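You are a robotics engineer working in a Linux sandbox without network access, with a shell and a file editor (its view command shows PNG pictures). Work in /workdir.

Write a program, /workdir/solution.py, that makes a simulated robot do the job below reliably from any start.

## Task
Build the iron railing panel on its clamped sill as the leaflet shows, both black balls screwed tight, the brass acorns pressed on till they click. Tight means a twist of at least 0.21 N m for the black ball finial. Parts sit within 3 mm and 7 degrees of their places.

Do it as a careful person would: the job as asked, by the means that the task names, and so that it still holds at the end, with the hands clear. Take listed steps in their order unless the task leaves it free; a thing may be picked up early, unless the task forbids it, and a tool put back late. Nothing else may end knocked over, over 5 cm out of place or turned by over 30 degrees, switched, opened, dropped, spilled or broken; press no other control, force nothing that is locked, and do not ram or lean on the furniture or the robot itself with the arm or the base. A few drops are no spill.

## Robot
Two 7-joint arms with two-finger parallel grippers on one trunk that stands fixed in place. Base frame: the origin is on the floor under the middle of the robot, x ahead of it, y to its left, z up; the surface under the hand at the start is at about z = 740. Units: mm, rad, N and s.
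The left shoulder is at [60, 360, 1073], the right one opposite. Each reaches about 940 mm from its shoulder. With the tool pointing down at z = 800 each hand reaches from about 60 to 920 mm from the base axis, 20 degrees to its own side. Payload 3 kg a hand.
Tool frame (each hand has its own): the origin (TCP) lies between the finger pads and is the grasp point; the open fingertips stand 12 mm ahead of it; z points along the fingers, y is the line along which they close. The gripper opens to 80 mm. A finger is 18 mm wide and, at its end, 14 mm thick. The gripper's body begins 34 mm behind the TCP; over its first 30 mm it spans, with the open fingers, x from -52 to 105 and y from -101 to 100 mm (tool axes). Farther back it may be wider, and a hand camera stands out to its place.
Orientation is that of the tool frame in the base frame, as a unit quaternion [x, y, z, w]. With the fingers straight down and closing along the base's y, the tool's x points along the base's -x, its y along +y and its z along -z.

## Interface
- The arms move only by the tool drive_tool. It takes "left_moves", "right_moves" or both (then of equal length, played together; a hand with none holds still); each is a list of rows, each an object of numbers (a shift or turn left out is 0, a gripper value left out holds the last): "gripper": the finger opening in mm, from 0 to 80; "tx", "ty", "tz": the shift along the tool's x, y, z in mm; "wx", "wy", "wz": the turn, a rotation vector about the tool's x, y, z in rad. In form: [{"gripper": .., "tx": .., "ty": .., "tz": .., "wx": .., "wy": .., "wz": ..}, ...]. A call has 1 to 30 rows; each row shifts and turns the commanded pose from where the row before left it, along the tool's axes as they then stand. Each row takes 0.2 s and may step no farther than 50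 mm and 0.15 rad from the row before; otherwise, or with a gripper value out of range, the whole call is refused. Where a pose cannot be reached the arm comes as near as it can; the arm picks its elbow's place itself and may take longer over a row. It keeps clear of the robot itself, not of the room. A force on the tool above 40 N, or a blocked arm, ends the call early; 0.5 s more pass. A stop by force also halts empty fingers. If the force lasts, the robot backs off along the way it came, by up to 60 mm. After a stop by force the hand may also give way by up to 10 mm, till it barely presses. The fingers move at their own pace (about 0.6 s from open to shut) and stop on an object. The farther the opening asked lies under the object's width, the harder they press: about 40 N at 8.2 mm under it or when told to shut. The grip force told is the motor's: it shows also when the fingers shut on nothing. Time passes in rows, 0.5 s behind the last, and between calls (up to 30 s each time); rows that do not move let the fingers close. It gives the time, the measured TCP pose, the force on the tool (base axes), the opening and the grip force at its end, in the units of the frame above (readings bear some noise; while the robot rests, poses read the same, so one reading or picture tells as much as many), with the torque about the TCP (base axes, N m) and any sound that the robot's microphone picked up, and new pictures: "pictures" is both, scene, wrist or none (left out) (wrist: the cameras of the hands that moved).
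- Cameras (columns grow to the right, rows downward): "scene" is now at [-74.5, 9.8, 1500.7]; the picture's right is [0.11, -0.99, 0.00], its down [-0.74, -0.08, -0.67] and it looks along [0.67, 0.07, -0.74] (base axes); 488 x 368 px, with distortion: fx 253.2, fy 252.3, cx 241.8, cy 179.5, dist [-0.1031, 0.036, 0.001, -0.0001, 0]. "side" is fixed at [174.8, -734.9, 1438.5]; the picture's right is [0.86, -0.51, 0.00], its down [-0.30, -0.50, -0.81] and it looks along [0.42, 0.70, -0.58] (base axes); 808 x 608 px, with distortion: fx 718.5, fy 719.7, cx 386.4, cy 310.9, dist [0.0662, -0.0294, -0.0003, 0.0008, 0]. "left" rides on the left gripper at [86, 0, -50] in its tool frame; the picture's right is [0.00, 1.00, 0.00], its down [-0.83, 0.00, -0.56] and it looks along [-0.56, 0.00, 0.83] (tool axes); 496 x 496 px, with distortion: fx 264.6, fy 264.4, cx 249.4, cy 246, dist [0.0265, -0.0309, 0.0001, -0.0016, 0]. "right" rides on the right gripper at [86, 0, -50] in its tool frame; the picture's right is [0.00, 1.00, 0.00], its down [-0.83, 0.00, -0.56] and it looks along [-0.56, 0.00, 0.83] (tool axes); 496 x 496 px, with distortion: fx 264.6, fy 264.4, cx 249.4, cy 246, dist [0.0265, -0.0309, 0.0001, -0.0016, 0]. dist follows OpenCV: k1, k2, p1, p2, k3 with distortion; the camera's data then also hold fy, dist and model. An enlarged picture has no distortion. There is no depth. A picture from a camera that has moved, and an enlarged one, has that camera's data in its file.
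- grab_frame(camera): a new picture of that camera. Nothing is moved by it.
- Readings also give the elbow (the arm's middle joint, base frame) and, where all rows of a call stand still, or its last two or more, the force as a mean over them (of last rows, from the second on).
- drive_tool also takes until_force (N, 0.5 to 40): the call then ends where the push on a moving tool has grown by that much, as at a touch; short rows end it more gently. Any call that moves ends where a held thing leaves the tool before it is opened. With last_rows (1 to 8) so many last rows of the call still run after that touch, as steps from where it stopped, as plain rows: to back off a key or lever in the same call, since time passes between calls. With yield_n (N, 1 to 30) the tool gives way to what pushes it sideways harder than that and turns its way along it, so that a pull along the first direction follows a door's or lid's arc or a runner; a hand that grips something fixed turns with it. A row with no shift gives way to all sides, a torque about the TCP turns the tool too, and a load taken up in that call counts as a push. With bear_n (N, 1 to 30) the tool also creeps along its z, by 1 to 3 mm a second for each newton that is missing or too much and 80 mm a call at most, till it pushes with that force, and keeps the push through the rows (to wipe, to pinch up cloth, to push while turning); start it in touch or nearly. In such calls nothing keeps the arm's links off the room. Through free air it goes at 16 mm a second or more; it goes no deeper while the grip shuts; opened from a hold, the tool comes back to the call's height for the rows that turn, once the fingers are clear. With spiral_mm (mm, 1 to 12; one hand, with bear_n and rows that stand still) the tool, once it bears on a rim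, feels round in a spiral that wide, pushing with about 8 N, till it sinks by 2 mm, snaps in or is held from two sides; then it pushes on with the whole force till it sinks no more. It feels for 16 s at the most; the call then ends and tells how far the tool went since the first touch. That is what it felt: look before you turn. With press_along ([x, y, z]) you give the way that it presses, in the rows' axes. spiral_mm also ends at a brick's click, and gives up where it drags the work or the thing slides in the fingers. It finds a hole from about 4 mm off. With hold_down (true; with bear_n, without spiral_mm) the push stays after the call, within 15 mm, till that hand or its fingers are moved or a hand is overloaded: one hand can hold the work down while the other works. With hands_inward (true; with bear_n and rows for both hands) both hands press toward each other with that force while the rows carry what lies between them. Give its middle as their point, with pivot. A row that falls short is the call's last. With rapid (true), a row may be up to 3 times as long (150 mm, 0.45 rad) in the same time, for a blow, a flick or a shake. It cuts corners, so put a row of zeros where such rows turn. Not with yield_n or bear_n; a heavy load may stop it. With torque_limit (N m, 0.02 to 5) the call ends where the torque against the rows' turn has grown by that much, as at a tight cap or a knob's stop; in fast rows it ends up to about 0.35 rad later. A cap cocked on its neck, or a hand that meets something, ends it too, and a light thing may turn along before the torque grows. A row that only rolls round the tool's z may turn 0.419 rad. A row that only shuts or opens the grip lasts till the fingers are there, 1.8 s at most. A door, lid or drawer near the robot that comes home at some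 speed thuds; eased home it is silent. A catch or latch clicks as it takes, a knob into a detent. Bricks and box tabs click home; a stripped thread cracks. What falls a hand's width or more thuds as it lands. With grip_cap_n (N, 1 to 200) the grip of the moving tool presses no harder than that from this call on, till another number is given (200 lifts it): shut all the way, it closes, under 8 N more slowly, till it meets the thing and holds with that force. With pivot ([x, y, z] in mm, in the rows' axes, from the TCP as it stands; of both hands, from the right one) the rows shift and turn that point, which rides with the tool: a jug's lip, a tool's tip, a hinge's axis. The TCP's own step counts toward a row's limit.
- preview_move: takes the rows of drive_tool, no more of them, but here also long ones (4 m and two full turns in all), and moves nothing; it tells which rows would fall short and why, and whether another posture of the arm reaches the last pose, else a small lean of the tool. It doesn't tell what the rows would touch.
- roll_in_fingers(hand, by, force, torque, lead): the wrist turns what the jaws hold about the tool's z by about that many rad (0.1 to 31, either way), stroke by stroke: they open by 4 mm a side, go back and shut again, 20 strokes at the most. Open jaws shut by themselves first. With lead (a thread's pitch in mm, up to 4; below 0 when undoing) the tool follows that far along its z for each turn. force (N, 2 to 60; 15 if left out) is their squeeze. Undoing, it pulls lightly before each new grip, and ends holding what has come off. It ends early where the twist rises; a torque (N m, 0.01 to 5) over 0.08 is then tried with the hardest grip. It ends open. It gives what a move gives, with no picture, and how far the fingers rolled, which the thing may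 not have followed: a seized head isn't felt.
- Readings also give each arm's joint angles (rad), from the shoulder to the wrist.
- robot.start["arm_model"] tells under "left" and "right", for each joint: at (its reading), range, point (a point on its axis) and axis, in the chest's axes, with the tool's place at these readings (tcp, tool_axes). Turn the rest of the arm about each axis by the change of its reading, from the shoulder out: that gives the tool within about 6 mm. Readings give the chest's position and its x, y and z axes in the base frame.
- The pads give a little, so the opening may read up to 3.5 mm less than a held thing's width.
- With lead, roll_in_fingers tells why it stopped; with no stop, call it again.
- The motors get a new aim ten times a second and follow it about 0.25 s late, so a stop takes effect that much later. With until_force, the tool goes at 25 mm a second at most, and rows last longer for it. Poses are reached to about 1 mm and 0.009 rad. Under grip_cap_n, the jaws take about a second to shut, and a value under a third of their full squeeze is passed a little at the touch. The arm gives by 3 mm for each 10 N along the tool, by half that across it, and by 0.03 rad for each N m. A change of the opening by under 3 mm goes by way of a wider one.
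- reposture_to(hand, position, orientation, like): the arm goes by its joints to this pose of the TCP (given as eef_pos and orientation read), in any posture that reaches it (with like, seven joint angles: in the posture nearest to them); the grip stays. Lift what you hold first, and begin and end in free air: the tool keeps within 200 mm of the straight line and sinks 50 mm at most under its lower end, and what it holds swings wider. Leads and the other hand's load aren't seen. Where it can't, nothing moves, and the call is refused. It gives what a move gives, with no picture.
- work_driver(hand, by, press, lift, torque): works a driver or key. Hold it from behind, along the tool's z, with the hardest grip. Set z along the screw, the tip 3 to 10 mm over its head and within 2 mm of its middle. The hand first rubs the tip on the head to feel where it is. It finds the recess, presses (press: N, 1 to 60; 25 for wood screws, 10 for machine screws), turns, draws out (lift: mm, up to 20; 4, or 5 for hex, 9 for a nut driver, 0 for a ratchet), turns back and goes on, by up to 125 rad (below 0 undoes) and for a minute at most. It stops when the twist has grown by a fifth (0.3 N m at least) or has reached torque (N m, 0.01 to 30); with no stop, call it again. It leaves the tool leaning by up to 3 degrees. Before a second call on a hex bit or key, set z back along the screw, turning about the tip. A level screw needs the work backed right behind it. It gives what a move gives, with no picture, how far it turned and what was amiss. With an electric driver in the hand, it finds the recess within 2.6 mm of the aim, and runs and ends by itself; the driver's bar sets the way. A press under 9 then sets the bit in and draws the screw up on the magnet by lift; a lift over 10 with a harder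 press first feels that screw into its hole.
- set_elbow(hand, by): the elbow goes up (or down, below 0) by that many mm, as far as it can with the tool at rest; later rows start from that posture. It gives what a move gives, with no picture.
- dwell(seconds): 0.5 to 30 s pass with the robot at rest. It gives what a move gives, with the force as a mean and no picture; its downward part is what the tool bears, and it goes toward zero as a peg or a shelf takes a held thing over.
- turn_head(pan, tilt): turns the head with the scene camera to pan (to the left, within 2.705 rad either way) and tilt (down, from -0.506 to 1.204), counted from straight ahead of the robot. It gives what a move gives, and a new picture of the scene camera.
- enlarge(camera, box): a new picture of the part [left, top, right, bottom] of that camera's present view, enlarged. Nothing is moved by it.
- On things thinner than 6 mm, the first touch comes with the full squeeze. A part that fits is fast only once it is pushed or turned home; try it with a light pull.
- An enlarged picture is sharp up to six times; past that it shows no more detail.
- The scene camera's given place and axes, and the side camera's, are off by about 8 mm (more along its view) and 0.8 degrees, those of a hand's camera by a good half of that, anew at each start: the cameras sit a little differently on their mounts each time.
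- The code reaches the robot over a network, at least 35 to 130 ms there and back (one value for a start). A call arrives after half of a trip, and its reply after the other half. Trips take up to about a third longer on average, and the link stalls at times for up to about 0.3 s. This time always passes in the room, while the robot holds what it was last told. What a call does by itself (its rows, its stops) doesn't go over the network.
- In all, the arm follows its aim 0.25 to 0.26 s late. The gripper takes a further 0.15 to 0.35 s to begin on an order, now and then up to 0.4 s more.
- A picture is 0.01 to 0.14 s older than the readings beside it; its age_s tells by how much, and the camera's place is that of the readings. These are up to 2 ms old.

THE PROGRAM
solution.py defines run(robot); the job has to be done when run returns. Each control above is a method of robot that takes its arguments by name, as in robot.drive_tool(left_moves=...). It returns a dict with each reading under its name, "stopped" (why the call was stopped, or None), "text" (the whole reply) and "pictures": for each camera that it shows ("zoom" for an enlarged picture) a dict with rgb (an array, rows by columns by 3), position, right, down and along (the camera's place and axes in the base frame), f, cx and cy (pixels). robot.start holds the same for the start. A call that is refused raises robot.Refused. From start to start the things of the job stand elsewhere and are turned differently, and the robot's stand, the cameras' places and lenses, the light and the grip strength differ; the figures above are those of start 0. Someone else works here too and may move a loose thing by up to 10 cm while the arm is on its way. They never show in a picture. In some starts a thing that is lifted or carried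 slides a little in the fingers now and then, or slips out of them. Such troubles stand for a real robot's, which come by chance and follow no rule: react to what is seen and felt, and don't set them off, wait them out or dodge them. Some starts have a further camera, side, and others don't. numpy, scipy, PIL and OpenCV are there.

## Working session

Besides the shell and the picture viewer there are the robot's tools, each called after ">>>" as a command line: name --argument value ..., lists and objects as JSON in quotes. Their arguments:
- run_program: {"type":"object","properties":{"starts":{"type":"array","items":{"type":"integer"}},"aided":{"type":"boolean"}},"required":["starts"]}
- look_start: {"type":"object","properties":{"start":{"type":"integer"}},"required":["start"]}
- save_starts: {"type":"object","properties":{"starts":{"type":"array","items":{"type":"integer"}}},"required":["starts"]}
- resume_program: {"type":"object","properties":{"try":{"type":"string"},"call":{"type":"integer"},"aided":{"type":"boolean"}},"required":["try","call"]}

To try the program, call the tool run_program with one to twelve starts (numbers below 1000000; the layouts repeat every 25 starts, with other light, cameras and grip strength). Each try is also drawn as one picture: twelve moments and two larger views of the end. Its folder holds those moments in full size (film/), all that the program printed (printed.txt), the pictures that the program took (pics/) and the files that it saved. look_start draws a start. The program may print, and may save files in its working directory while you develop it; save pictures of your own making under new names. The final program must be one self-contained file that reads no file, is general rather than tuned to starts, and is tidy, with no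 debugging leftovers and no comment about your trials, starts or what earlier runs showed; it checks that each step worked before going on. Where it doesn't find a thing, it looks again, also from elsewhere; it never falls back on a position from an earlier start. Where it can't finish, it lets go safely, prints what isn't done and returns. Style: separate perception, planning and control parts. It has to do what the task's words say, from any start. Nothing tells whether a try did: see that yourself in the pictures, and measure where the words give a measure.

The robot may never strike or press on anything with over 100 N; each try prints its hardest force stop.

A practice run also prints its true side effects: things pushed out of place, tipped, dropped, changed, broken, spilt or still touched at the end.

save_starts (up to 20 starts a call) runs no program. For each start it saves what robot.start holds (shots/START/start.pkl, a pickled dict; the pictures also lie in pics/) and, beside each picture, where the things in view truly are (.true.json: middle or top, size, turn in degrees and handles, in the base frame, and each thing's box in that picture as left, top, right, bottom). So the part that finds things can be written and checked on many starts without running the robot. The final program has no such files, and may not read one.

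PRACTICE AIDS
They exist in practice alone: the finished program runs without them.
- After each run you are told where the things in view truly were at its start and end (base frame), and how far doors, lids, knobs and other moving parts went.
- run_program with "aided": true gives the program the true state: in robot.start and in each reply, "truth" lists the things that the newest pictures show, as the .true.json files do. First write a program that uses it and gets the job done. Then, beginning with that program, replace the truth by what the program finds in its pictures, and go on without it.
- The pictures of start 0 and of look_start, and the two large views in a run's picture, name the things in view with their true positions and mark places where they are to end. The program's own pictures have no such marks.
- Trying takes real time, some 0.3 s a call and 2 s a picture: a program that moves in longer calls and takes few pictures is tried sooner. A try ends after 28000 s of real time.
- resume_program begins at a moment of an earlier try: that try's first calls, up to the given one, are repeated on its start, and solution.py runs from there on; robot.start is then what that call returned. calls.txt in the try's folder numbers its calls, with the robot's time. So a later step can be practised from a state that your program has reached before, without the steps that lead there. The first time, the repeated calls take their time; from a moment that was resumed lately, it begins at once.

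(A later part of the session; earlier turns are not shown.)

```bash
cd /workdir; cat src/47_grasps.py src/50_control.py src/55_mover.py
```

```text
# ======================================================================
# Planning: grasps and places to put a part
# ======================================================================

PAD_SPOTS = ((0, 3, 0.0), (0, 6.5, 0.1), (0, 8.5, 0.2), (0, 10, 0.4), (4, 8, 0.25), (-4, 8, 0.25), (6, 9, 0.4), (-6, 9, 0.4))
HAND_MARGIN = 1.0
PLAYS = (3.5, 7.0)


@dataclass(eq=False)
class Grasp:
    """The tool's pose in a part's frame. A `square` grasp has the pads flat on the part,
    and the grasps of a `family` differ only in where on the pads they hold it."""
    hold: np.ndarray
    width: float
    cost: float = 0.0
    square: bool = True
    family: object = None


@dataclass(eq=False)
class Berth:
    """A pose to put a part in: on the table, in a socket of the block, or in its seat in the panel."""
    kind: str
    frame: np.ndarray
    cost: float = 0.0
    seat: object = None


def grasps_round(site, closing, width, cost, square=True):
    """Grasps that close along this line on the site, coming from all round it."""
    closing = unit(closing)
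    first = unit(np.cross(closing, np.cross(closing, EZ if abs(closing[2]) < 0.9 else EX)))
    grasps = []
    for sign, angle in itertools.product((1, -1), np.radians(np.arange(-180, 180, 15))):
        axes = axes_from(rotation(closing * angle) @ first, sign * closing)
        family = object()
        for x, z, extra in PAD_SPOTS:
            grasps.append(Grasp(pose(np.array(site) - axes @ (x, 0, z), axes), width, cost + extra, square, family))
    return grasps


def swept_hand(width, play):
    """The room that the hand needs to shut on, or let go of, a part of this width."""
    return Boxes.joined([finger_boxes(width + 2 * play), finger_boxes(width), PALM.grown(3)])


def lean_of(tool):
    return float(np.arccos(np.clip(-tool[2, 2], -1, 1)))


def level_line(angle):
    return np.array([np.cos(angle), np.sin(angle), 0.0])


def list_grasps(shape):
    if shape is SCROLL:
        sites = [((0, 0, 54.5), EY, 52, 0.0), ((0, 0, 59), EX, 14, 0.2), ((0, 0, 4.5), EY, 16, 0.0), ((0, 0, 4.5), EX, 16, 0.2)]
        sites += [((0, 0, 4.5), level_line(a), 16 * (abs(np.cos(a)) + abs(np.sin(a))), 1.5, False)
                  for a in np.radians((-60, -30, 30, 60))]
    elif shape in (BAR, POST):
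        top, middle = (14, 16) if shape is BAR else (16, 16)
        sites = [((0, 0, z), line, width, cost) for line in (EX, EY) for z, width, cost in ((124, top, 0), (80, middle, 1))]
    elif shape is RAIL:
        sites = [((0, y, 0), EX, 25, abs(y) / 15) for y in (0, -15, 15, -30, 30)]
        sites += [((0, 0, 0), (np.cos(a), 0, np.sin(a)), 25 * np.cos(a) + 8 * abs(np.sin(a)), 2.0, False)
                  for a in np.radians((-80, -60, -45, -30, -15, 15, 30, 45, 60, 80))]
    elif shape is BALL:
        sites = [((0, 0, 22.5), level_line(a), 28, 0.0) for a in np.radians((0, 45, 90, 135))]
    else:
        sites = [((0, 0, 20), level_line(a), 28.5, 0.0) for a in np.radians(np.arange(0, 180, 22.5))]
    return [grasp for site in sites for grasp in grasps_round(*site)]


def suits(shape, grasp, berth):
    """Whether a part held so can be worked into the berth."""
    if berth.kind == "table":
        return True
    if shape in (BALL, ACORN):
        return grasp.hold[2, 2] < -0.999 and np.linalg.norm(grasp.hold[:2, 3]) < 1
    return grasp.square


@dataclass
class Transfer:
    """How one hand can take a part and put it in a berth; `play` is the fingers' gap to the part."""
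    cost: float
    side: str
    grasp: Grasp
    play: float
    taking: Plan
    berth: Berth


class Transfers:
    """Plans how to get a part from where it lies to a berth."""

    def __init__(self, planner, bench):
        self.planner, self.bench = planner, bench
        self.grasps = {shape.name: list_grasps(shape) for shape in (SCROLL, BAR, POST, RAIL, BALL, ACORN)}

    def plays(self, grasps, frames, obstacles):
        """For each grasp at its part's pose the widest play with which the hand is clear, or 0."""
        tools = np.array([frame @ grasp.hold for grasp, frame in zip(grasps, frames)]).reshape(-1, 4, 4)
        widths = np.array([grasp.width for grasp in grasps])
        plays = np.zeros(len(grasps))
        for width in np.unique(widths):
            mine = np.nonzero(widths == width)[0]
            for play in PLAYS:
                if len(mine):
                    hand = swept_hand(width, play)
                    room = hand.placed(tools[mine]).gaps(obstacles, 3.0).reshape(-1, len(hand)).min(axis=1)
                    mine = mine[room >= HAND_MARGIN]
                    plays[mine] = play
        return plays

    def shaft(self, side, shape, frame, grasp, play, obstacles):
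        """A plan for going straight down from free air to this grasp on a part posed so, or None."""
        tool = frame @ grasp.hold
        tools = np.array([shifted(tool, EZ * height) for height in range(0, 229, 12)])
        hand, load = swept_hand(grasp.width, play), shape.boxes.placed(inverse(grasp.hold))
        room = self.planner.hand_room(side, tools, obstacles, hand)
        wide = Boxes.joined([hand, finger_boxes(80)])
        free = np.minimum(self.planner.hand_room(side, tools, shape.boxes.placed(frame), wide),
                          self.planner.hand_room(side, tools, obstacles, Boxes.joined([wide, load]))) > TRAVEL_ROOM + 1
        free[:4] = False
        top = int(free.argmax())
        if not free[top] or room[:top].min() < HAND_MARGIN:
            return None
        postures = self.planner.postures(side, [tools[top], tool], obstacles)
        return Plan(postures[0][0], postures[0][1], [tools[top], tool], play) if postures else None

    def takes(self, part, frame, obstacles):
        """(cost, grasp, play) of the grasps with which the hand is clear at the part."""
        shape = part.shape
        grasps = [grasp for grasp in self.grasps[shape.name] if (frame[2] @ grasp.hold)[2] < -np.cos(0.95)]
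        body = shape.boxes.placed(frame)
        grasps = [grasp for grasp, room in zip(grasps, self.planner.hand_room(
            None, np.array([frame @ grasp.hold for grasp in grasps]), body, PALM)) if room > 3]
        return [(grasp.cost + 0.5 * lean_of(frame @ grasp.hold) ** 2 + 0.1 * (PLAYS[-1] - play)
                 + sum(np.abs(grasp.hold - hold)[:3, :3].max() < 0.3 for hold in part.failed), grasp, play)
                for grasp, play in zip(grasps, self.plays(grasps, [frame] * len(grasps), obstacles)) if play]

    def landings(self, shape, takes, berths, obstacles):
        """(cost, take, berth, play), the best first, of the berths that these takes can put the part in."""
        pairs = [(take[0] + berth.cost + 0.6 * lean ** 2, take, berth) for take in takes for berth in berths
                 if (lean := lean_of(berth.frame @ take[1].hold)) < 1.6 and suits(shape, take[1], berth)]
        pairs = sorted(pairs, key=lambda pair: pair[0])[:1200]
        plays = self.plays([take[1] for _, take, _ in pairs], [berth.frame for _, _, berth in pairs], obstacles)
        return [(*pair, play) for pair, play in zip(pairs, plays) if play]

    def find(self, part, berths, frame=None, sides=SIDES, ahead=(), skip=()):
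        """The best transfer of the part, from its own or another pose, or None.

        The things `ahead` will stand in the way by then, and those to `skip` will not."""
        frame = part.frame if frame is None else frame
        obstacles = Boxes.joined([self.bench.obstacles([part, *skip])] + [thing.boxes() for thing in ahead])
        known, found = {}, []

        def shaft(side, place, grasp, play):
            key = (side, id(place), grasp.family)
            if key not in known:
                near = np.linalg.norm(place[:3, 3] - self.planner.limbs[side].chain.points[1]) < 1000
                known[key] = (grasp, self.shaft(side, part.shape, place, grasp, play, obstacles) if near else None)
            return known[key][1] if known[key][0] is grasp else None

        for cost, (_, grasp, play), berth, letting in self.landings(
                part.shape, self.takes(part, frame, obstacles), berths, obstacles):
            if len(known) > 120 or len(found) > 5 or (found and cost + 0.5 > min(each.cost for each in found)):
                break
            for side in sides:
                taking = shaft(side, frame, grasp, play)
                landing = taking and shaft(side, berth.frame, grasp, letting)
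                if landing:
                    twist = 0.1 * np.abs(taking.joints - landing.joints).max() ** 2
                    found.append(Transfer(cost + 0.5 * (taking.cost + landing.cost) + twist, side, grasp, play, taking, berth))
        return min(found, key=lambda each: each.cost, default=None)

    def landing(self, side, part, grasp, berths):
        """(plan, berth) for putting down a part that is held so, or None."""
        obstacles = self.bench.obstacles([part])
        plans = []
        for cost, _, berth, play in self.landings(part.shape, [(0.0, grasp)], berths, obstacles)[:30]:
            plan = self.shaft(side, part.shape, berth.frame, grasp, play, obstacles)
            if plan is not None:
                plans.append((cost + plan.cost, plan, berth))
            if len(plans) > 3:
                break
        return min(plans, key=lambda each: each[0])[1:] if plans else None

    def table_berths(self, part, count=4):
        """Places to lay the part at a few free spots of the table: near it, but away from all else."""
        shape, bench = part.shape, self.bench
        turns = (0.0, np.pi / 2) if shape is RAIL else (0.0,)
        places = np.array([bench.frame @ pose((x, y, 0), rotation(EZ * turn)) for turn in turns
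                           for x in np.arange(-165, 241, 25.0) for y in np.arange(-500, 501, 25.0)])
        foot = Boxes.spanning([(0, 0, -155, 155, 0, 30, 14) if shape is RAIL else (0, 0, 0, 0, 0, 30, shape.reach)])
        feet = foot.placed(places)
        panel = Boxes.spanning([(-100, 100, -200, 200, 0, 200)]).placed(bench.frame)
        room = feet.gaps(Boxes.joined([bench.thing_boxes([part]), panel]))
        battens = bench.of(BATTEN, "fixed")
        if shape is RAIL and len(battens) == 2:
            across = np.all([feet.gaps(batten.boxes()) < -25 for batten in battens], axis=0)
            room[across] = feet.gaps(bench.thing_boxes([part] + battens))[across]
            places[across, 2, 3] += battens[0].shape.points[:, 2].max()
        edge = bench.inside(feet.corners()).min(axis=1)
        cost = (np.maximum(0, 60 - room) / 25 + np.maximum(0, 70 - edge) / 30
                + np.linalg.norm(feet.centre - part.middle, axis=1) / 300)
        cost[(room < 12) | (edge < 20)] = np.inf
        berths = []
        while len(berths) < count and np.isfinite(cost.min()):
            best = int(cost.argmin())
            headings = (0.0, np.pi) if shape is RAIL else np.arange(12) * np.pi / 6
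            berths.append([Berth("table", places[best] @ turned(EZ * heading), cost[best]) for heading in headings])
            cost[np.linalg.norm(feet.centre - feet.centre[best], axis=1) < 90] = np.inf
        return berths
# ======================================================================
# Control
# ======================================================================

class Rig:
    """The robot and its newest readings."""

    def __init__(self, robot):
        self.robot = robot
        self.readings = dict(robot.start)
        chest = np.array(robot.start["chest axes"], float)
        chest = pose(robot.start["chest position"], axes_from(chest[2], chest[1]))
        self.arms = {side: Arm(self, side, Chain(robot.start["arm_model"][side], chest)) for side in SIDES}

    def call(self, control, **arguments):
        reply = getattr(self.robot, control)(**arguments)
        self.readings.update(reply)
        for arm in self.arms.values():
            arm.refresh()
        return reply


class Arm:
    """Moves one hand and keeps track of its commanded pose."""

    def __init__(self, rig, side, chain):
        self.rig, self.side = rig, side
        self.limb = Limb(chain, np.array(self.reading("joint angles")), self.tool)
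        self.aim = self.seen_at = self.tool
        self.moved = False
        self.part = None
        self.grasp = None
        self.held_gap = 0.0

    def reading(self, name):
        return self.rig.readings[f"{self.side}_{name}"]

    def refresh(self):
        self.limb.joints = np.array(self.reading("joint angles"))
        self.limb.tool, self.limb.opening = self.tool, self.gap

    @property
    def tool(self):
        return pose(self.reading("eef_pos"), Rotation.from_quat(self.reading("orientation")).as_matrix())

    @property
    def gap(self):
        return float(self.reading("finger_gap"))

    @property
    def force(self):
        return np.array(self.reading("wrist_force"), float)

    @property
    def torque(self):
        return np.array(self.reading("wrist_torque"), float)

    def drive(self, rows, **options):
        self.moved = True
        return self.rig.call("drive_tool", **{f"{self.side}_moves": rows}, **options)

    def glide(self, goal, step=30.0, turn=0.1, **options):
        """Goes straight to the goal in rows of `step` mm; returns why it was stopped, or None."""
        line = sampled_line([self.aim, goal], step, turn)
        for first in range(0, len(line) - 1, 30):
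            piece = line[first:first + 31]
            rows = []
            for a, b in zip(piece, piece[1:]):
                change = inverse(a) @ b
                values = np.r_[change[:3, 3], turn_vector(change[:3, :3])]
                rows.append(dict(zip(("tx", "ty", "tz", "wx", "wy", "wz"), map(float, values))))
            self.aim = piece[-1]
            reply = self.drive(rows, **options)
            if reply["stopped"]:
                self.aim = self.tool
                return reply["stopped"]
        return None

    def settle(self):
        """Lets the last move die away."""
        if self.moved:
            self.rig.call("dwell", seconds=0.5)
            for arm in self.rig.arms.values():
                arm.moved = False

    def check(self, stopped):
        """Raises if the held part has slipped, or if a free move was stopped."""
        if self.part is not None and abs(self.gap - self.held_gap) > 4:
            self.held_gap = self.gap
            raise Trouble(f"the {self.part.shape.name} has slipped in the {self.side} hand")
        if stopped:
            raise Trouble(f"the {self.side} arm was stopped: {stopped}")

    def swing(self, joints, tool=None):
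        """Goes by the joints to a posture, in halves where the robot will not do it at once."""
        chain = self.limb.chain
        goal = chain.tools(joints)[0] if tool is None else tool
        start = self.limb.joints
        if np.abs(joints - start).max() <= 1.6:
            try:
                reply = self.rig.call("reposture_to", hand=self.side, position=goal[:3, 3].tolist(),
                                      orientation=Rotation.from_matrix(goal[:3, :3]).as_quat().tolist(),
                                      like=[float(q) for q in joints])
            except self.rig.robot.Refused as refusal:
                if np.abs(joints - start).max() < 0.25:
                    raise Trouble(f"the {self.side} arm would not move: {refusal}") from refusal
            else:
                self.moved = True
                self.aim = self.tool if reply["stopped"] else goal
                return reply["stopped"]
        return self.swing((start + joints) / 2) or self.swing(joints, tool)

    def set_fingers(self, opening, **options):
        return self.drive([{"gripper": float(opening)}], **options)

    def open_wide(self):
        if self.gap < 70:
            self.set_fingers(80)

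    def note_load(self):
        """Tells the planner what hangs in the hand."""
        self.limb.load = (Boxes.spanning([]) if self.part is None
                          else self.part.shape.boxes.placed(inverse(self.grasp.hold)))

    def lower(self, goal, force, beyond=3.0, step=4.0):
        """Goes down through the goal till it touches; returns how far over the goal it ended."""
        self.glide(shifted(goal, -EZ * beyond), step, until_force=force)
        self.check(None)
        return self.tool[2, 3] - goal[2, 3]

    def rise(self, height, **options):
        return self.glide(shifted(self.aim, EZ * height), 12.0, **options)
PARKING = {"left": (330, 310, 1130), "right": (330, -380, 1130)}


class Mover:
    """Plans and makes the arms' free moves among the things on the bench."""

    def __init__(self, rig):
        self.rig, self.arms = rig, rig.arms
        self.planner = Planner({side: arm.limb for side, arm in rig.arms.items()})
        self.bench = None
        self.unseen = Boxes.spanning([(300, 1500, -1500, 1500, 0, 1000), ROBOT_PLATE, HEAD_POLE])

    def surroundings(self, skip=()):
        return Boxes.joined([self.unseen] + ([self.bench.obstacles(skip)] if self.bench else []))

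    def obstacles(self, side, skip=()):
        return Boxes.joined([self.surroundings(skip), self.planner.body(OTHER[side])])

    def try_go(self, side, plan, first=True):
        """Travels to the plan's first pose if there is a way; if this arm comes `first`, the other makes room."""
        ahead = [plan.joints]
        for tool in plan.tools[1:]:
            ahead.append(self.arms[side].limb.chain.solve(tool, ahead[-1])[0][0])
        if first and self.planner.room(side, np.array(ahead), self.planner.body(OTHER[side])).min() < 35:
            self.park(OTHER[side])
        route = self.route(side, plan.joints, patience=0 if first else 100)
        if route is None and first:
            self.park(OTHER[side])
            route = self.route(side, plan.joints)
        if route is not None:
            self.follow(side, route, plan.tools[0])
        return route is not None

    def go(self, side, plan):
        if not self.try_go(side, plan):
            raise Trouble(f"no free way for the {side} arm")

    def route(self, side, joints, patience=500):
        """A free way to the posture, on which a held part stays over the table if it can."""
        obstacles = self.obstacles(side)
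        route = None
        if self.arms[side].part is not None:
            route = self.planner.route(side, joints, obstacles, min(patience, 60), self.bench.inside)
            if not patience:
                return route
        return route or self.planner.route(side, joints, obstacles, patience)

    def follow(self, side, route, tool):
        if route is None:
            raise Trouble(f"no free way for the {side} arm")
        arm = self.arms[side]
        for joints in route:
            arm.check(arm.swing(joints, tool if joints is route[-1] else None))

    def back_off(self, side):
        """Rises till the hand and its load are in free air, if they are not."""
        arm = self.arms[side]
        obstacles = self.obstacles(side)
        tools = np.array([shifted(arm.tool, EZ * height) for height in range(0, 200, 10)])
        free = self.planner.hand_room(side, tools, obstacles, Boxes.joined([arm.limb.hand(), finger_boxes(80)])) > TRAVEL_ROOM
        if free.any() and not free[0]:
            arm.check(arm.rise(10.0 * free.argmax(), until_force=20.0))

    def park(self, side):
        arm = self.arms[side]
        place = np.array(PARKING[side], float)
        if arm.part is not None:
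            place = self.bench.point(-110, 330 if side == "left" else -330, 340)
        if np.linalg.norm(arm.tool[:3, 3] - place) < 20:
            return
        options = [(abs(heading), [pose(place + (ahead, 0, 0), tool_down(heading))], None)
                   for heading in (0, 0.8, -0.8) for ahead in (0, 60)]
        plan = self.planner.choose(side, options, self.obstacles(side))
        if plan is None:
            raise Trouble(f"no place for the {side} arm to wait")
        self.follow(side, self.route(side, plan.joints), plan.tools[0])
```

```bash
cd /workdir; cat src/60_eyes.py src/70_setup.py
```

```text
OVERVIEW_SPOTS = ((-70, -390), (130, -390), (130, -60), (-70, -30), (-70, 60), (130, 60), (130, 400), (-70, 400))


class Eyes:
    """Aims the cameras and turns their pictures into views."""

    def __init__(self, rig, mover):
        self.rig, self.mover, self.arms = rig, mover, rig.arms
        self.lenses = {name: picture_view(picture, np.eye(4)) for name, picture in rig.robot.start["pictures"].items()}
        self.mounts = {side: np.eye(4) for side in SIDES}
        self.offsets = {side: [] for side in SIDES}
        self.whites = {}
        self.level = 740.0

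    def offset(self, side):
        """By how much the places told with a hand's pictures lie off its readings."""
        return np.mean(self.offsets[side], axis=0) if self.offsets[side] else np.zeros(3)

    def camera(self, side, tool=None):
        return (self.arms[side].tool if tool is None else tool) @ CAMERA_MOUNT @ self.mounts[side]

    def robot_boxes(self, side=None):
        """The robot's boxes and the dark ones among them, as a camera of this hand is to mask them."""
        solid, dark = [], [Boxes.spanning([ROBOT_PLATE])]
        for name, arm in self.arms.items():
            pads = [(-9.5, 9.5, s * (arm.gap / 2 - 1), s * (arm.gap / 2 + 9), -6.5, 12.8) for s in (-1, 1)]
            if name == side:
                solid.append(Boxes.joined([finger_boxes(arm.gap), Boxes.spanning([(-24, 24, -104, 104, -100, -33)])])
                             .placed(arm.tool))
            else:
                solid.append(self.mover.planner.body(name, with_load=False))
                pads += [(-53, -20, -18, 18, -83, -44), (70, 110, -15, 15, -80, -43), (20, 80, -8, 8, -98, -62)]
            dark.append(Boxes.spanning(pads).placed(arm.tool))
        return Boxes.joined(solid), Boxes.joined(dark)

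    def view_of(self, name, picture, frame):
        view = picture_view(picture, frame, robot=self.robot_boxes(name))
        grid = np.stack(np.meshgrid(np.arange(4, view.width, 8), np.arange(4, view.height, 8)), axis=-1).reshape(-1, 2)
        rays = view.rays(grid)
        points = view.eye + rays * ((view.eye[2] - self.level) / np.maximum(-rays[:, 2], 1e-3))[:, None]
        bench = self.mover.bench
        if bench is None:
            bare = (np.abs(points[:, :2] - (550, 0)) < (200, 450)).all(axis=1)
        else:
            things = Boxes.joined([bench.thing_boxes().grown(8), view.robot[0]])
            bare = (bench.inside(points) > 10) & (ray_hits(view.eye, rays, things) > 1e5)
        white = table_colour(view.image[grid[bare, 1], grid[bare, 0]])
        if white is not None:
            self.whites.setdefault(name, []).append(white)
        if name not in self.whites:
            raise Trouble(f"the {name} camera does not show the table")
        view.image /= np.median(self.whites[name], axis=0).astype(np.float32)
        return view

    def scene(self, pan=None, tilt=None):
        reply = (self.rig.call("grab_frame", camera="scene") if pan is None
                 else self.rig.call("turn_head", pan=pan, tilt=tilt))
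        picture = reply["pictures"]["scene"]
        return self.view_of("scene", picture, picture_frame(picture))

    def take(self, side, point=None, half=None):
        """A view by this hand's camera, enlarged to `half` mm round the point."""
        arm = self.arms[side]
        for each in self.arms.values():
            each.settle()
        lens = self.lenses[side]
        lens.frame = self.camera(side)
        size = lens.width if point is None else int(np.clip(2 * half * lens.scale(point), 90, lens.width))
        if size > 0.85 * lens.width:
            reply = self.rig.call("grab_frame", camera=side)
        else:
            left, top = np.clip(lens.project(point) - size / 2, 0, (lens.width - size, lens.height - size)).astype(int)
            reply = self.rig.call("enlarge", camera=side, box=[int(left), int(top), int(left + size), int(top + size)])
        picture = next(iter(reply["pictures"].values()))
        told = picture_frame(picture)
        self.offsets[side].append((told @ inverse(CAMERA_MOUNT))[:3, 3] - arm.tool[:3, 3])
        given = shifted(told, -self.offset(side))
        arm.seen_at = given @ inverse(CAMERA_MOUNT)
        view = self.view_of(side, picture, given @ self.mounts[side])
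        view.told = told
        return view

    def viewpoint(self, point, distance, heading, lean):
        """The tool pose whose camera looks at the point, leaning from straight down toward the heading."""
        axes = rotation(EZ * heading) @ rotation(EY * (CAMERA_TILT - lean)) @ tool_down(0)
        return pose(point - axes @ (CAMERA_MOUNT[:3, 3] + distance * CAMERA_MOUNT[:3, 2]), axes)


class Lookout:
    """Takes the hands' cameras to where they can find and measure the parts."""

    def __init__(self, mover, eyes):
        self.mover, self.eyes, self.arms = mover, eyes, mover.arms

    @property
    def bench(self):
        return self.mover.bench

    def free_sides(self, point):
        """The empty hands, the nearer one first."""
        return sorted((side for side, arm in self.arms.items() if arm.part is None),
                      key=lambda side: np.linalg.norm(point - self.arms[side].limb.chain.points[1]))

    def overview(self, point, sides=None):
        """A wide view down on this point of the table, as a list that is empty if no hand gets there."""
        options = [(abs(lean - 0.1) * 3 + abs(heading) + (distance - 380) / 60,
                    [self.eyes.viewpoint(point, distance, heading, lean)], None)
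                   for lean in (0.1, 0.3, 0.5, -0.1) for heading in (0, 0.6, -0.6) for distance in (380, 440)]
        for side in sides or self.free_sides(point):
            self.arms[side].open_wide()
            plan = self.mover.planner.choose(side, options, self.mover.surroundings(), keep=2)
            if plan is not None:
                self.mover.go(side, plan)
                return [self.eyes.take(side, point, 270)]
        return []

    def clearness(self, eye, thing, screens, backdrops):
        """How much of the thing an eye would see, and against a ground of another colour."""
        way = thing.points[::max(1, len(thing.shape.points) // 24)] - eye
        if thing.shape in (BAR, POST):
            way = apply(thing.frame, [(0, 0, z) for z in range(-20, 150, 10)]) - eye
        length = np.linalg.norm(way, axis=1)
        rays = way / length[:, None]
        ground = eye + rays * ((eye[2] - self.bench.level) / np.maximum(-rays[:, 2], 1e-3))[:, None]
        clean = (ray_hits(eye, rays, backdrops) > 1e5) & (self.bench.inside(ground) > 0)
        return float(np.mean((ray_hits(eye, rays, screens) > length - 6) * (0.3 + 0.7 * clean)))

    def close_up(self, thing, earlier=(), beside=None):
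        """A close view of the thing from another direction than the earlier views, as a list of one or none.

        With `beside`, the boxes that the other arm needs for its work, that arm is not disturbed."""
        point, reach = thing.middle, thing.shape.reach
        others = self.bench.present([thing])
        backdrops = Boxes.joined(t.boxes() for t in others if t.shape.colour == thing.shape.colour)
        screens = Boxes.joined([t.boxes() for t in others] + ([beside] if beside else []))
        obstacles = Boxes.joined([self.mover.surroundings()] + ([beside.grown(8)] if beside else []))
        nearest = max(150.0, 1.45 * reach)
        options = []
        for heading, lean in itertools.product(np.arange(-6, 6) * np.pi / 6, (0.9, 1.1, 0.6) if beside else (0.35, 0.65)):
            for farther in (0, 50, 120):
                tool = self.eyes.viewpoint(point, nearest + farther, heading, lean)
                eye = apply(tool, CAMERA_MOUNT[:3, 3])
                alike = max((np.cos(angle_between(point - eye, point - view.eye)) ** 2 for view in earlier), default=0)
                options.append((5 * (1 - self.clearness(eye, thing, screens, backdrops)) + 3 * alike ** 2
                                + farther / 100 + 0.15 * abs(heading), [tool], None))
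        for side in self.free_sides(point):
            self.arms[side].open_wide()
            plan = self.mover.planner.choose(side, options, obstacles)
            if plan is not None and self.mover.try_go(side, plan, first=beside is None):
                return [self.eyes.take(side, point, reach + 22)]
        return []

    def inspect(self, part):
        """Measures a part from close by; it counts as missing if it is not there."""
        views, fit = [], Fit(part.frame, 0.0, 0.0)
        for count in range(3):
            views += self.close_up(part, views)
            if count:
                fit = self.bench.polish(part, views)
                if fit.good(0.8, 0.3) and (part.shape is not RAIL or count > 1):
                    break
        log('inspect', part.shape.name, [v.n for v in views], '%.2f %.2f' % (fit.seen, fit.match), self.bench.local(apply(fit.frame, part.shape.middle)), apart(fit.frame, part.frame))
        part.state = "missing"
        if not fit.good(0.72):
            again = self.bench.search(part.shape, views, part.middle, 30, part.shape.rests)
            log('  again %.2f %.2f' % (again.seen, again.match), self.bench.local(apply(again.frame, part.shape.middle)))
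            fit = again if again.match > fit.match + 0.03 else fit
        if fit.good(0.55):
            part.frame, part.views, part.state = fit.frame, views, "loose"
        else:
            self.bench.mistakes.append((part.shape, part.middle))
        return part.state == "loose"

    def still_there(self, part, side):
        """Checks by one more picture that the part lies as it was measured, and refines its pose."""
        view = self.eyes.take(side, part.middle, part.shape.reach + 22)
        fit = fit_outline(part.shape, part.frame, self.bench.sights_of(part, [view]),
                          freedom_of((3, 3, 0), (0, 0, 0.05)), 3.0)
        distance = np.linalg.norm(apply(fit.frame, part.shape.middle) - part.middle)
        log('still there', part.shape.name, view.n, '%.2f %.2f' % (fit.seen, fit.match), '%.1f' % distance)
        if fit.seen > 0.15 and (fit.match < 0.45 or distance > 3):
            return False
        part.frame = self.bench.rested(part.shape, self.bench.refine(part, part.views + [view], 2.0, 0.05).frame)
        return True

    def seated(self, part, side):
        """Whether the part stands in the pose that it was left in."""
        self.arms[side].open_wide()
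        views = [self.eyes.take(side, part.middle, part.shape.reach + 22)]
        for _ in range(3):
            views += self.close_up(part, views)
            fit = fit_outline(part.shape, part.frame, self.bench.sights_of(part, views),
                              freedom_of(3.0, (0.04, 0.04, 0.3 if part.shape is BALL else 0.04)), 4.0)
            off = np.linalg.norm(fit.frame[:3, 3] - part.frame[:3, 3])
            lean = angle_between(fit.frame[:3, 2], part.frame[:3, 2])
            log('seated?', part.shape.name, [v.n for v in views], '%.2f %.2f' % (fit.seen, fit.match), fit.frame[:3, 3] - part.frame[:3, 3], 'lean %.3f' % lean)
            if fit.good(0.5) and off < 2.5 and lean < (0.015 if part.shape is RAIL else 0.1):
                return True
        return False

    def take_stock(self, views):
        """Notes which loose parts these views no longer show in their places, and looks for all that miss."""
        for part in [thing for thing in self.bench.things if thing.state == "loose"]:
            fit = judge(part.shape, part.frame, self.bench.sights_of(part, views))
            if fit.seen > 0.2 and fit.match < 0.45:
                log('gone', part.shape.name, self.bench.local(part.middle), fit.seen, fit.match)
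                part.state = "missing"
        self.bench.locate(views)

    def survey(self, near=None):
        """Looks for the missing parts, first round a point and then over the whole table."""
        spots = [self.bench.point(x, y) for x, y in OVERVIEW_SPOTS]
        views = []
        if near is not None:
            x, y, _ = self.bench.local(near)
            for ahead, aside in ((-30, -70), (70, 70)):
                views += self.overview(self.bench.point(np.clip(x + ahead, -110, 200), np.clip(y + aside, -450, 450)))
            self.take_stock(views)
        if near is None or any(thing.state == "missing" for thing in self.bench.things):
            for spot in spots:
                views += self.overview(spot)
            self.take_stock(views)

    def measure_held(self, arm, beside):
        """Measures how the part sits in the fingers, with this hand's camera and the other one."""
        part = arm.part
        part.frame = arm.tool @ inverse(arm.grasp.hold)
        views = [self.eyes.take(arm.side, part.middle, part.shape.reach + 18)]
        tool = arm.seen_at
        views += self.close_up(part, views, beside)
        arm.check(None)
        sights = self.bench.sights_of(part, views)
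        freedom = freedom_of((4, 1, 4), (0.04, 0.12, 0.04), tool[:3, :3])
        start = tool @ inverse(arm.grasp.hold)
        fit = fit_outline(part.shape, start, sights, freedom, 4.0)
        for slide, swivel in itertools.product((0, 8), (0.15, -0.15, 0.35, -0.35, 0)):
            if not fit.good(0.75):
                moved = shifted(turned_about(start, tool[:3, 3], swivel * tool[:3, 1]), -EZ * slide)
                fit = max(fit, fit_outline(part.shape, moved, sights, freedom, 6.0), key=lambda each: each.match)
        log('held', part.shape.name, [v.n for v in views], '%.2f %.2f' % (fit.seen, fit.match), 'slide', tool[:3, :3].T @ (apply(fit.frame, arm.grasp.hold[:3, 3]) - tool[:3, 3]), 'turn', tool[:3, :3].T @ turn_vector(fit.frame[:3, :3] @ start[:3, :3].T) * 1000)
        if fit.good(0.5):
            arm.grasp.hold = inverse(fit.frame) @ tool
        return fit.good(0.5)
# ======================================================================
# The job: finding the bench and the parts
# ======================================================================

class Setup:
    """Finds the bench, sets the hand cameras true on the sill's holes, and takes the overview."""

    def __init__(self, mover, eyes, lookout):
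        self.mover, self.eyes, self.lookout, self.arms = mover, eyes, lookout, mover.arms

    def clear_view(self):
        for side, arm in self.arms.items():
            rise = 1070 - arm.tool[2, 3]
            if rise > 0:
                arm.check(arm.glide(shifted(arm.aim, EZ * rise)))
        for side in SIDES:
            self.mover.park(side)

    def find_bench(self):
        centre = np.array([550.0, 0.0, self.eyes.level])
        for pan, tilt in ((None, None), (0.0, 0.85), (0.35, 0.85), (-0.35, 0.85)):
            view = self.eyes.scene(pan, tilt)
            score, sill = find_sill(view, centre, (480, 600), np.arange(-1.56, 1.57, 0.06), 4.0)
            if score > 0.45:
                score, sill = find_sill(view, sill[:3, 3], 260, heading_of(sill) + np.arange(-0.08, 0.09, 0.01), 2.0)
                bench = Bench(sill)
                for shape, spot in ((LEAFLET, (290, 0)), (RACK, (0, 350))):
                    fit = bench.find_fixture(shape, [view], bench.point(*spot), 180, 0.6)
                    log(shape.name, bench.local(fit.frame[:3, 3]), '%.2f %.2f %.2f' % (heading_of(fit.frame), fit.seen, fit.match))
                    if fit.good(0.4, 0.3):
                        bench.things.append(Thing(shape, fit.frame, "fixed"))
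                if len(bench.things) == 3:
                    return bench
        raise Trouble("the sill, the leaflet and the rack were not all found")

    def guard_unseen(self, bench):
        """Keeps the arms over what may lie on the table, and off the roughly known tall things."""
        rack, leaflet = bench.of(RACK, "fixed")[0], bench.of(LEAFLET, "fixed")[0]
        self.mover.unseen = Boxes.joined([Boxes.spanning([(*BENCH_TOP, 0, 70)]).placed(bench.frame),
                                          Boxes.spanning([(-70, 70, -80, 80, 0, 190, 10)]).placed(rack.frame),
                                          leaflet.boxes().grown(25)])

    def shoot_sill(self, side, sill, stations):
        shots = []
        centre = apply(sill, (0, 0, SILL_HEIGHT))
        outward = 1 if side == "right" else -1
        for heading, lean, distance in stations:
            options = [(abs(turn) + 2 * abs(tip) + farther / 60,
                        [self.eyes.viewpoint(centre, distance + farther, outward * (heading + turn), lean + tip)], None)
                       for turn in (0, -0.3, -0.6) for tip in (0, -0.2, 0.2) for farther in (0, 40, 80)]
            plan = self.mover.planner.choose(side, options, self.mover.surroundings(), keep=2)
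            if plan is not None:
                self.mover.go(side, plan)
                shots.append(self.eyes.take(side, centre, 175 if distance < 300 else 250))
        return shots

    def calibrate_hand(self, side, bench):
        views = self.shoot_sill(side, bench.frame, [(0, 0.1, 340)])
        if not views:
            raise Trouble(f"the {side} hand cannot look at the sill")
        score, sill = find_sill(views[0], bench.frame[:3, 3], (110, 290),
                                heading_of(bench.frame) + np.arange(-0.06, 0.061, 0.01), 1.2)
        log('sill', side, score, sill[:3, 3], heading_of(sill))
        if score < 0.45:
            raise Trouble(f"the {side} camera does not show the sill")
        for stations in ([(0, 0.7, 210), (1.3, 0.55, 250), (2.3, 0.3, 220)],
                         [(-0.5, 0.4, 260), (0.7, 0.2, 220), (1.8, 0.6, 280)]):
            views += self.shoot_sill(side, sill, stations)
            result = calibrate([(view, shifted(view.told, -self.eyes.offset(side))) for view in views], sill)
            log('calibration', side, result and (result[0][:3, 3], turn_vector(result[0][:3, :3]) * 1000, result[1][:3, 3], heading_of(result[1]) * 1000, result[2]))
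            if result is not None and result[2] < 0.3:
                self.eyes.mounts[side] = result[0]
                return result[1]
        raise Trouble(f"the {side} camera could not be set true on the sill's holes")

    def place_fixtures(self, bench, views):
        for thing in bench.things[1:]:
            fit = bench.refine(thing, views, 25.0)
            if not fit.good(0.5, 0.02):
                thing.state = "missing"
                fit = max(fit, bench.find_fixture(thing.shape, views, thing.frame[:3, 3], 90, 0.6), key=lambda each: each.match)
                thing.state = "fixed"
            log(thing.shape.name, bench.local(fit.frame[:3, 3]), '%.3f %.2f %.2f' % (heading_of(fit.frame), fit.seen, fit.match))
            if fit.good(0.3, 0.02):
                thing.frame = fit.frame
        for shape, spot in ((BLOCK, (20, -335)), (BATTEN, (-140, -110)), (BATTEN, (-140, 110))):
            fit = bench.find_fixture(shape, views, bench.point(*spot), 50, 0.0)
            log(shape.name, bench.local(fit.frame[:3, 3]), '%.3f %.2f %.2f' % (heading_of(fit.frame), fit.seen, fit.match))
            if fit.good(0.35):
                bench.things.append(Thing(shape, fit.frame, "fixed"))

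    def place_parts(self, bench, views):
        rack = bench.of(RACK, "fixed")[0].frame
        uprights = [Thing(shape, rack @ pose(socket)) for shape, socket in RACK_SOCKETS]
        bench.things += uprights + [Thing(shape, np.eye(4), "missing") for shape in KIT]
        for part in uprights:
            part.frame = bench.refine(part, views, 3.0, 0.02).frame
        self.lookout.take_stock(views)

    def run(self):
        self.clear_view()
        bench = self.mover.bench = self.find_bench()
        self.guard_unseen(bench)
        rough, sills, views = bench.frame, [], []
        for side in ("right", "left"):
            sills.append(self.calibrate_hand(side, bench))
            bench.sill.frame = sills[-1]
            for x, y in sorted(OVERVIEW_SPOTS, key=lambda spot: abs(spot[1])):
                if (y > 0) == (side == "left"):
                    views += self.lookout.overview(bench.point(x, y), [side])
            self.mover.park(side)
        if apart(*sills)[0] > 3:
            raise Trouble("the two hands do not agree on the sill's place")
        bench.sill.frame = between(*sills, 0.5)
        for thing in bench.things[1:]:
            thing.frame = shifted(thing.frame, bench.frame[:3, 3] - rough[:3, 3])
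        self.eyes.level = bench.level
        self.place_fixtures(bench, views)
        self.place_parts(bench, views)
        self.mover.unseen = Boxes.spanning([])
        return bench
```

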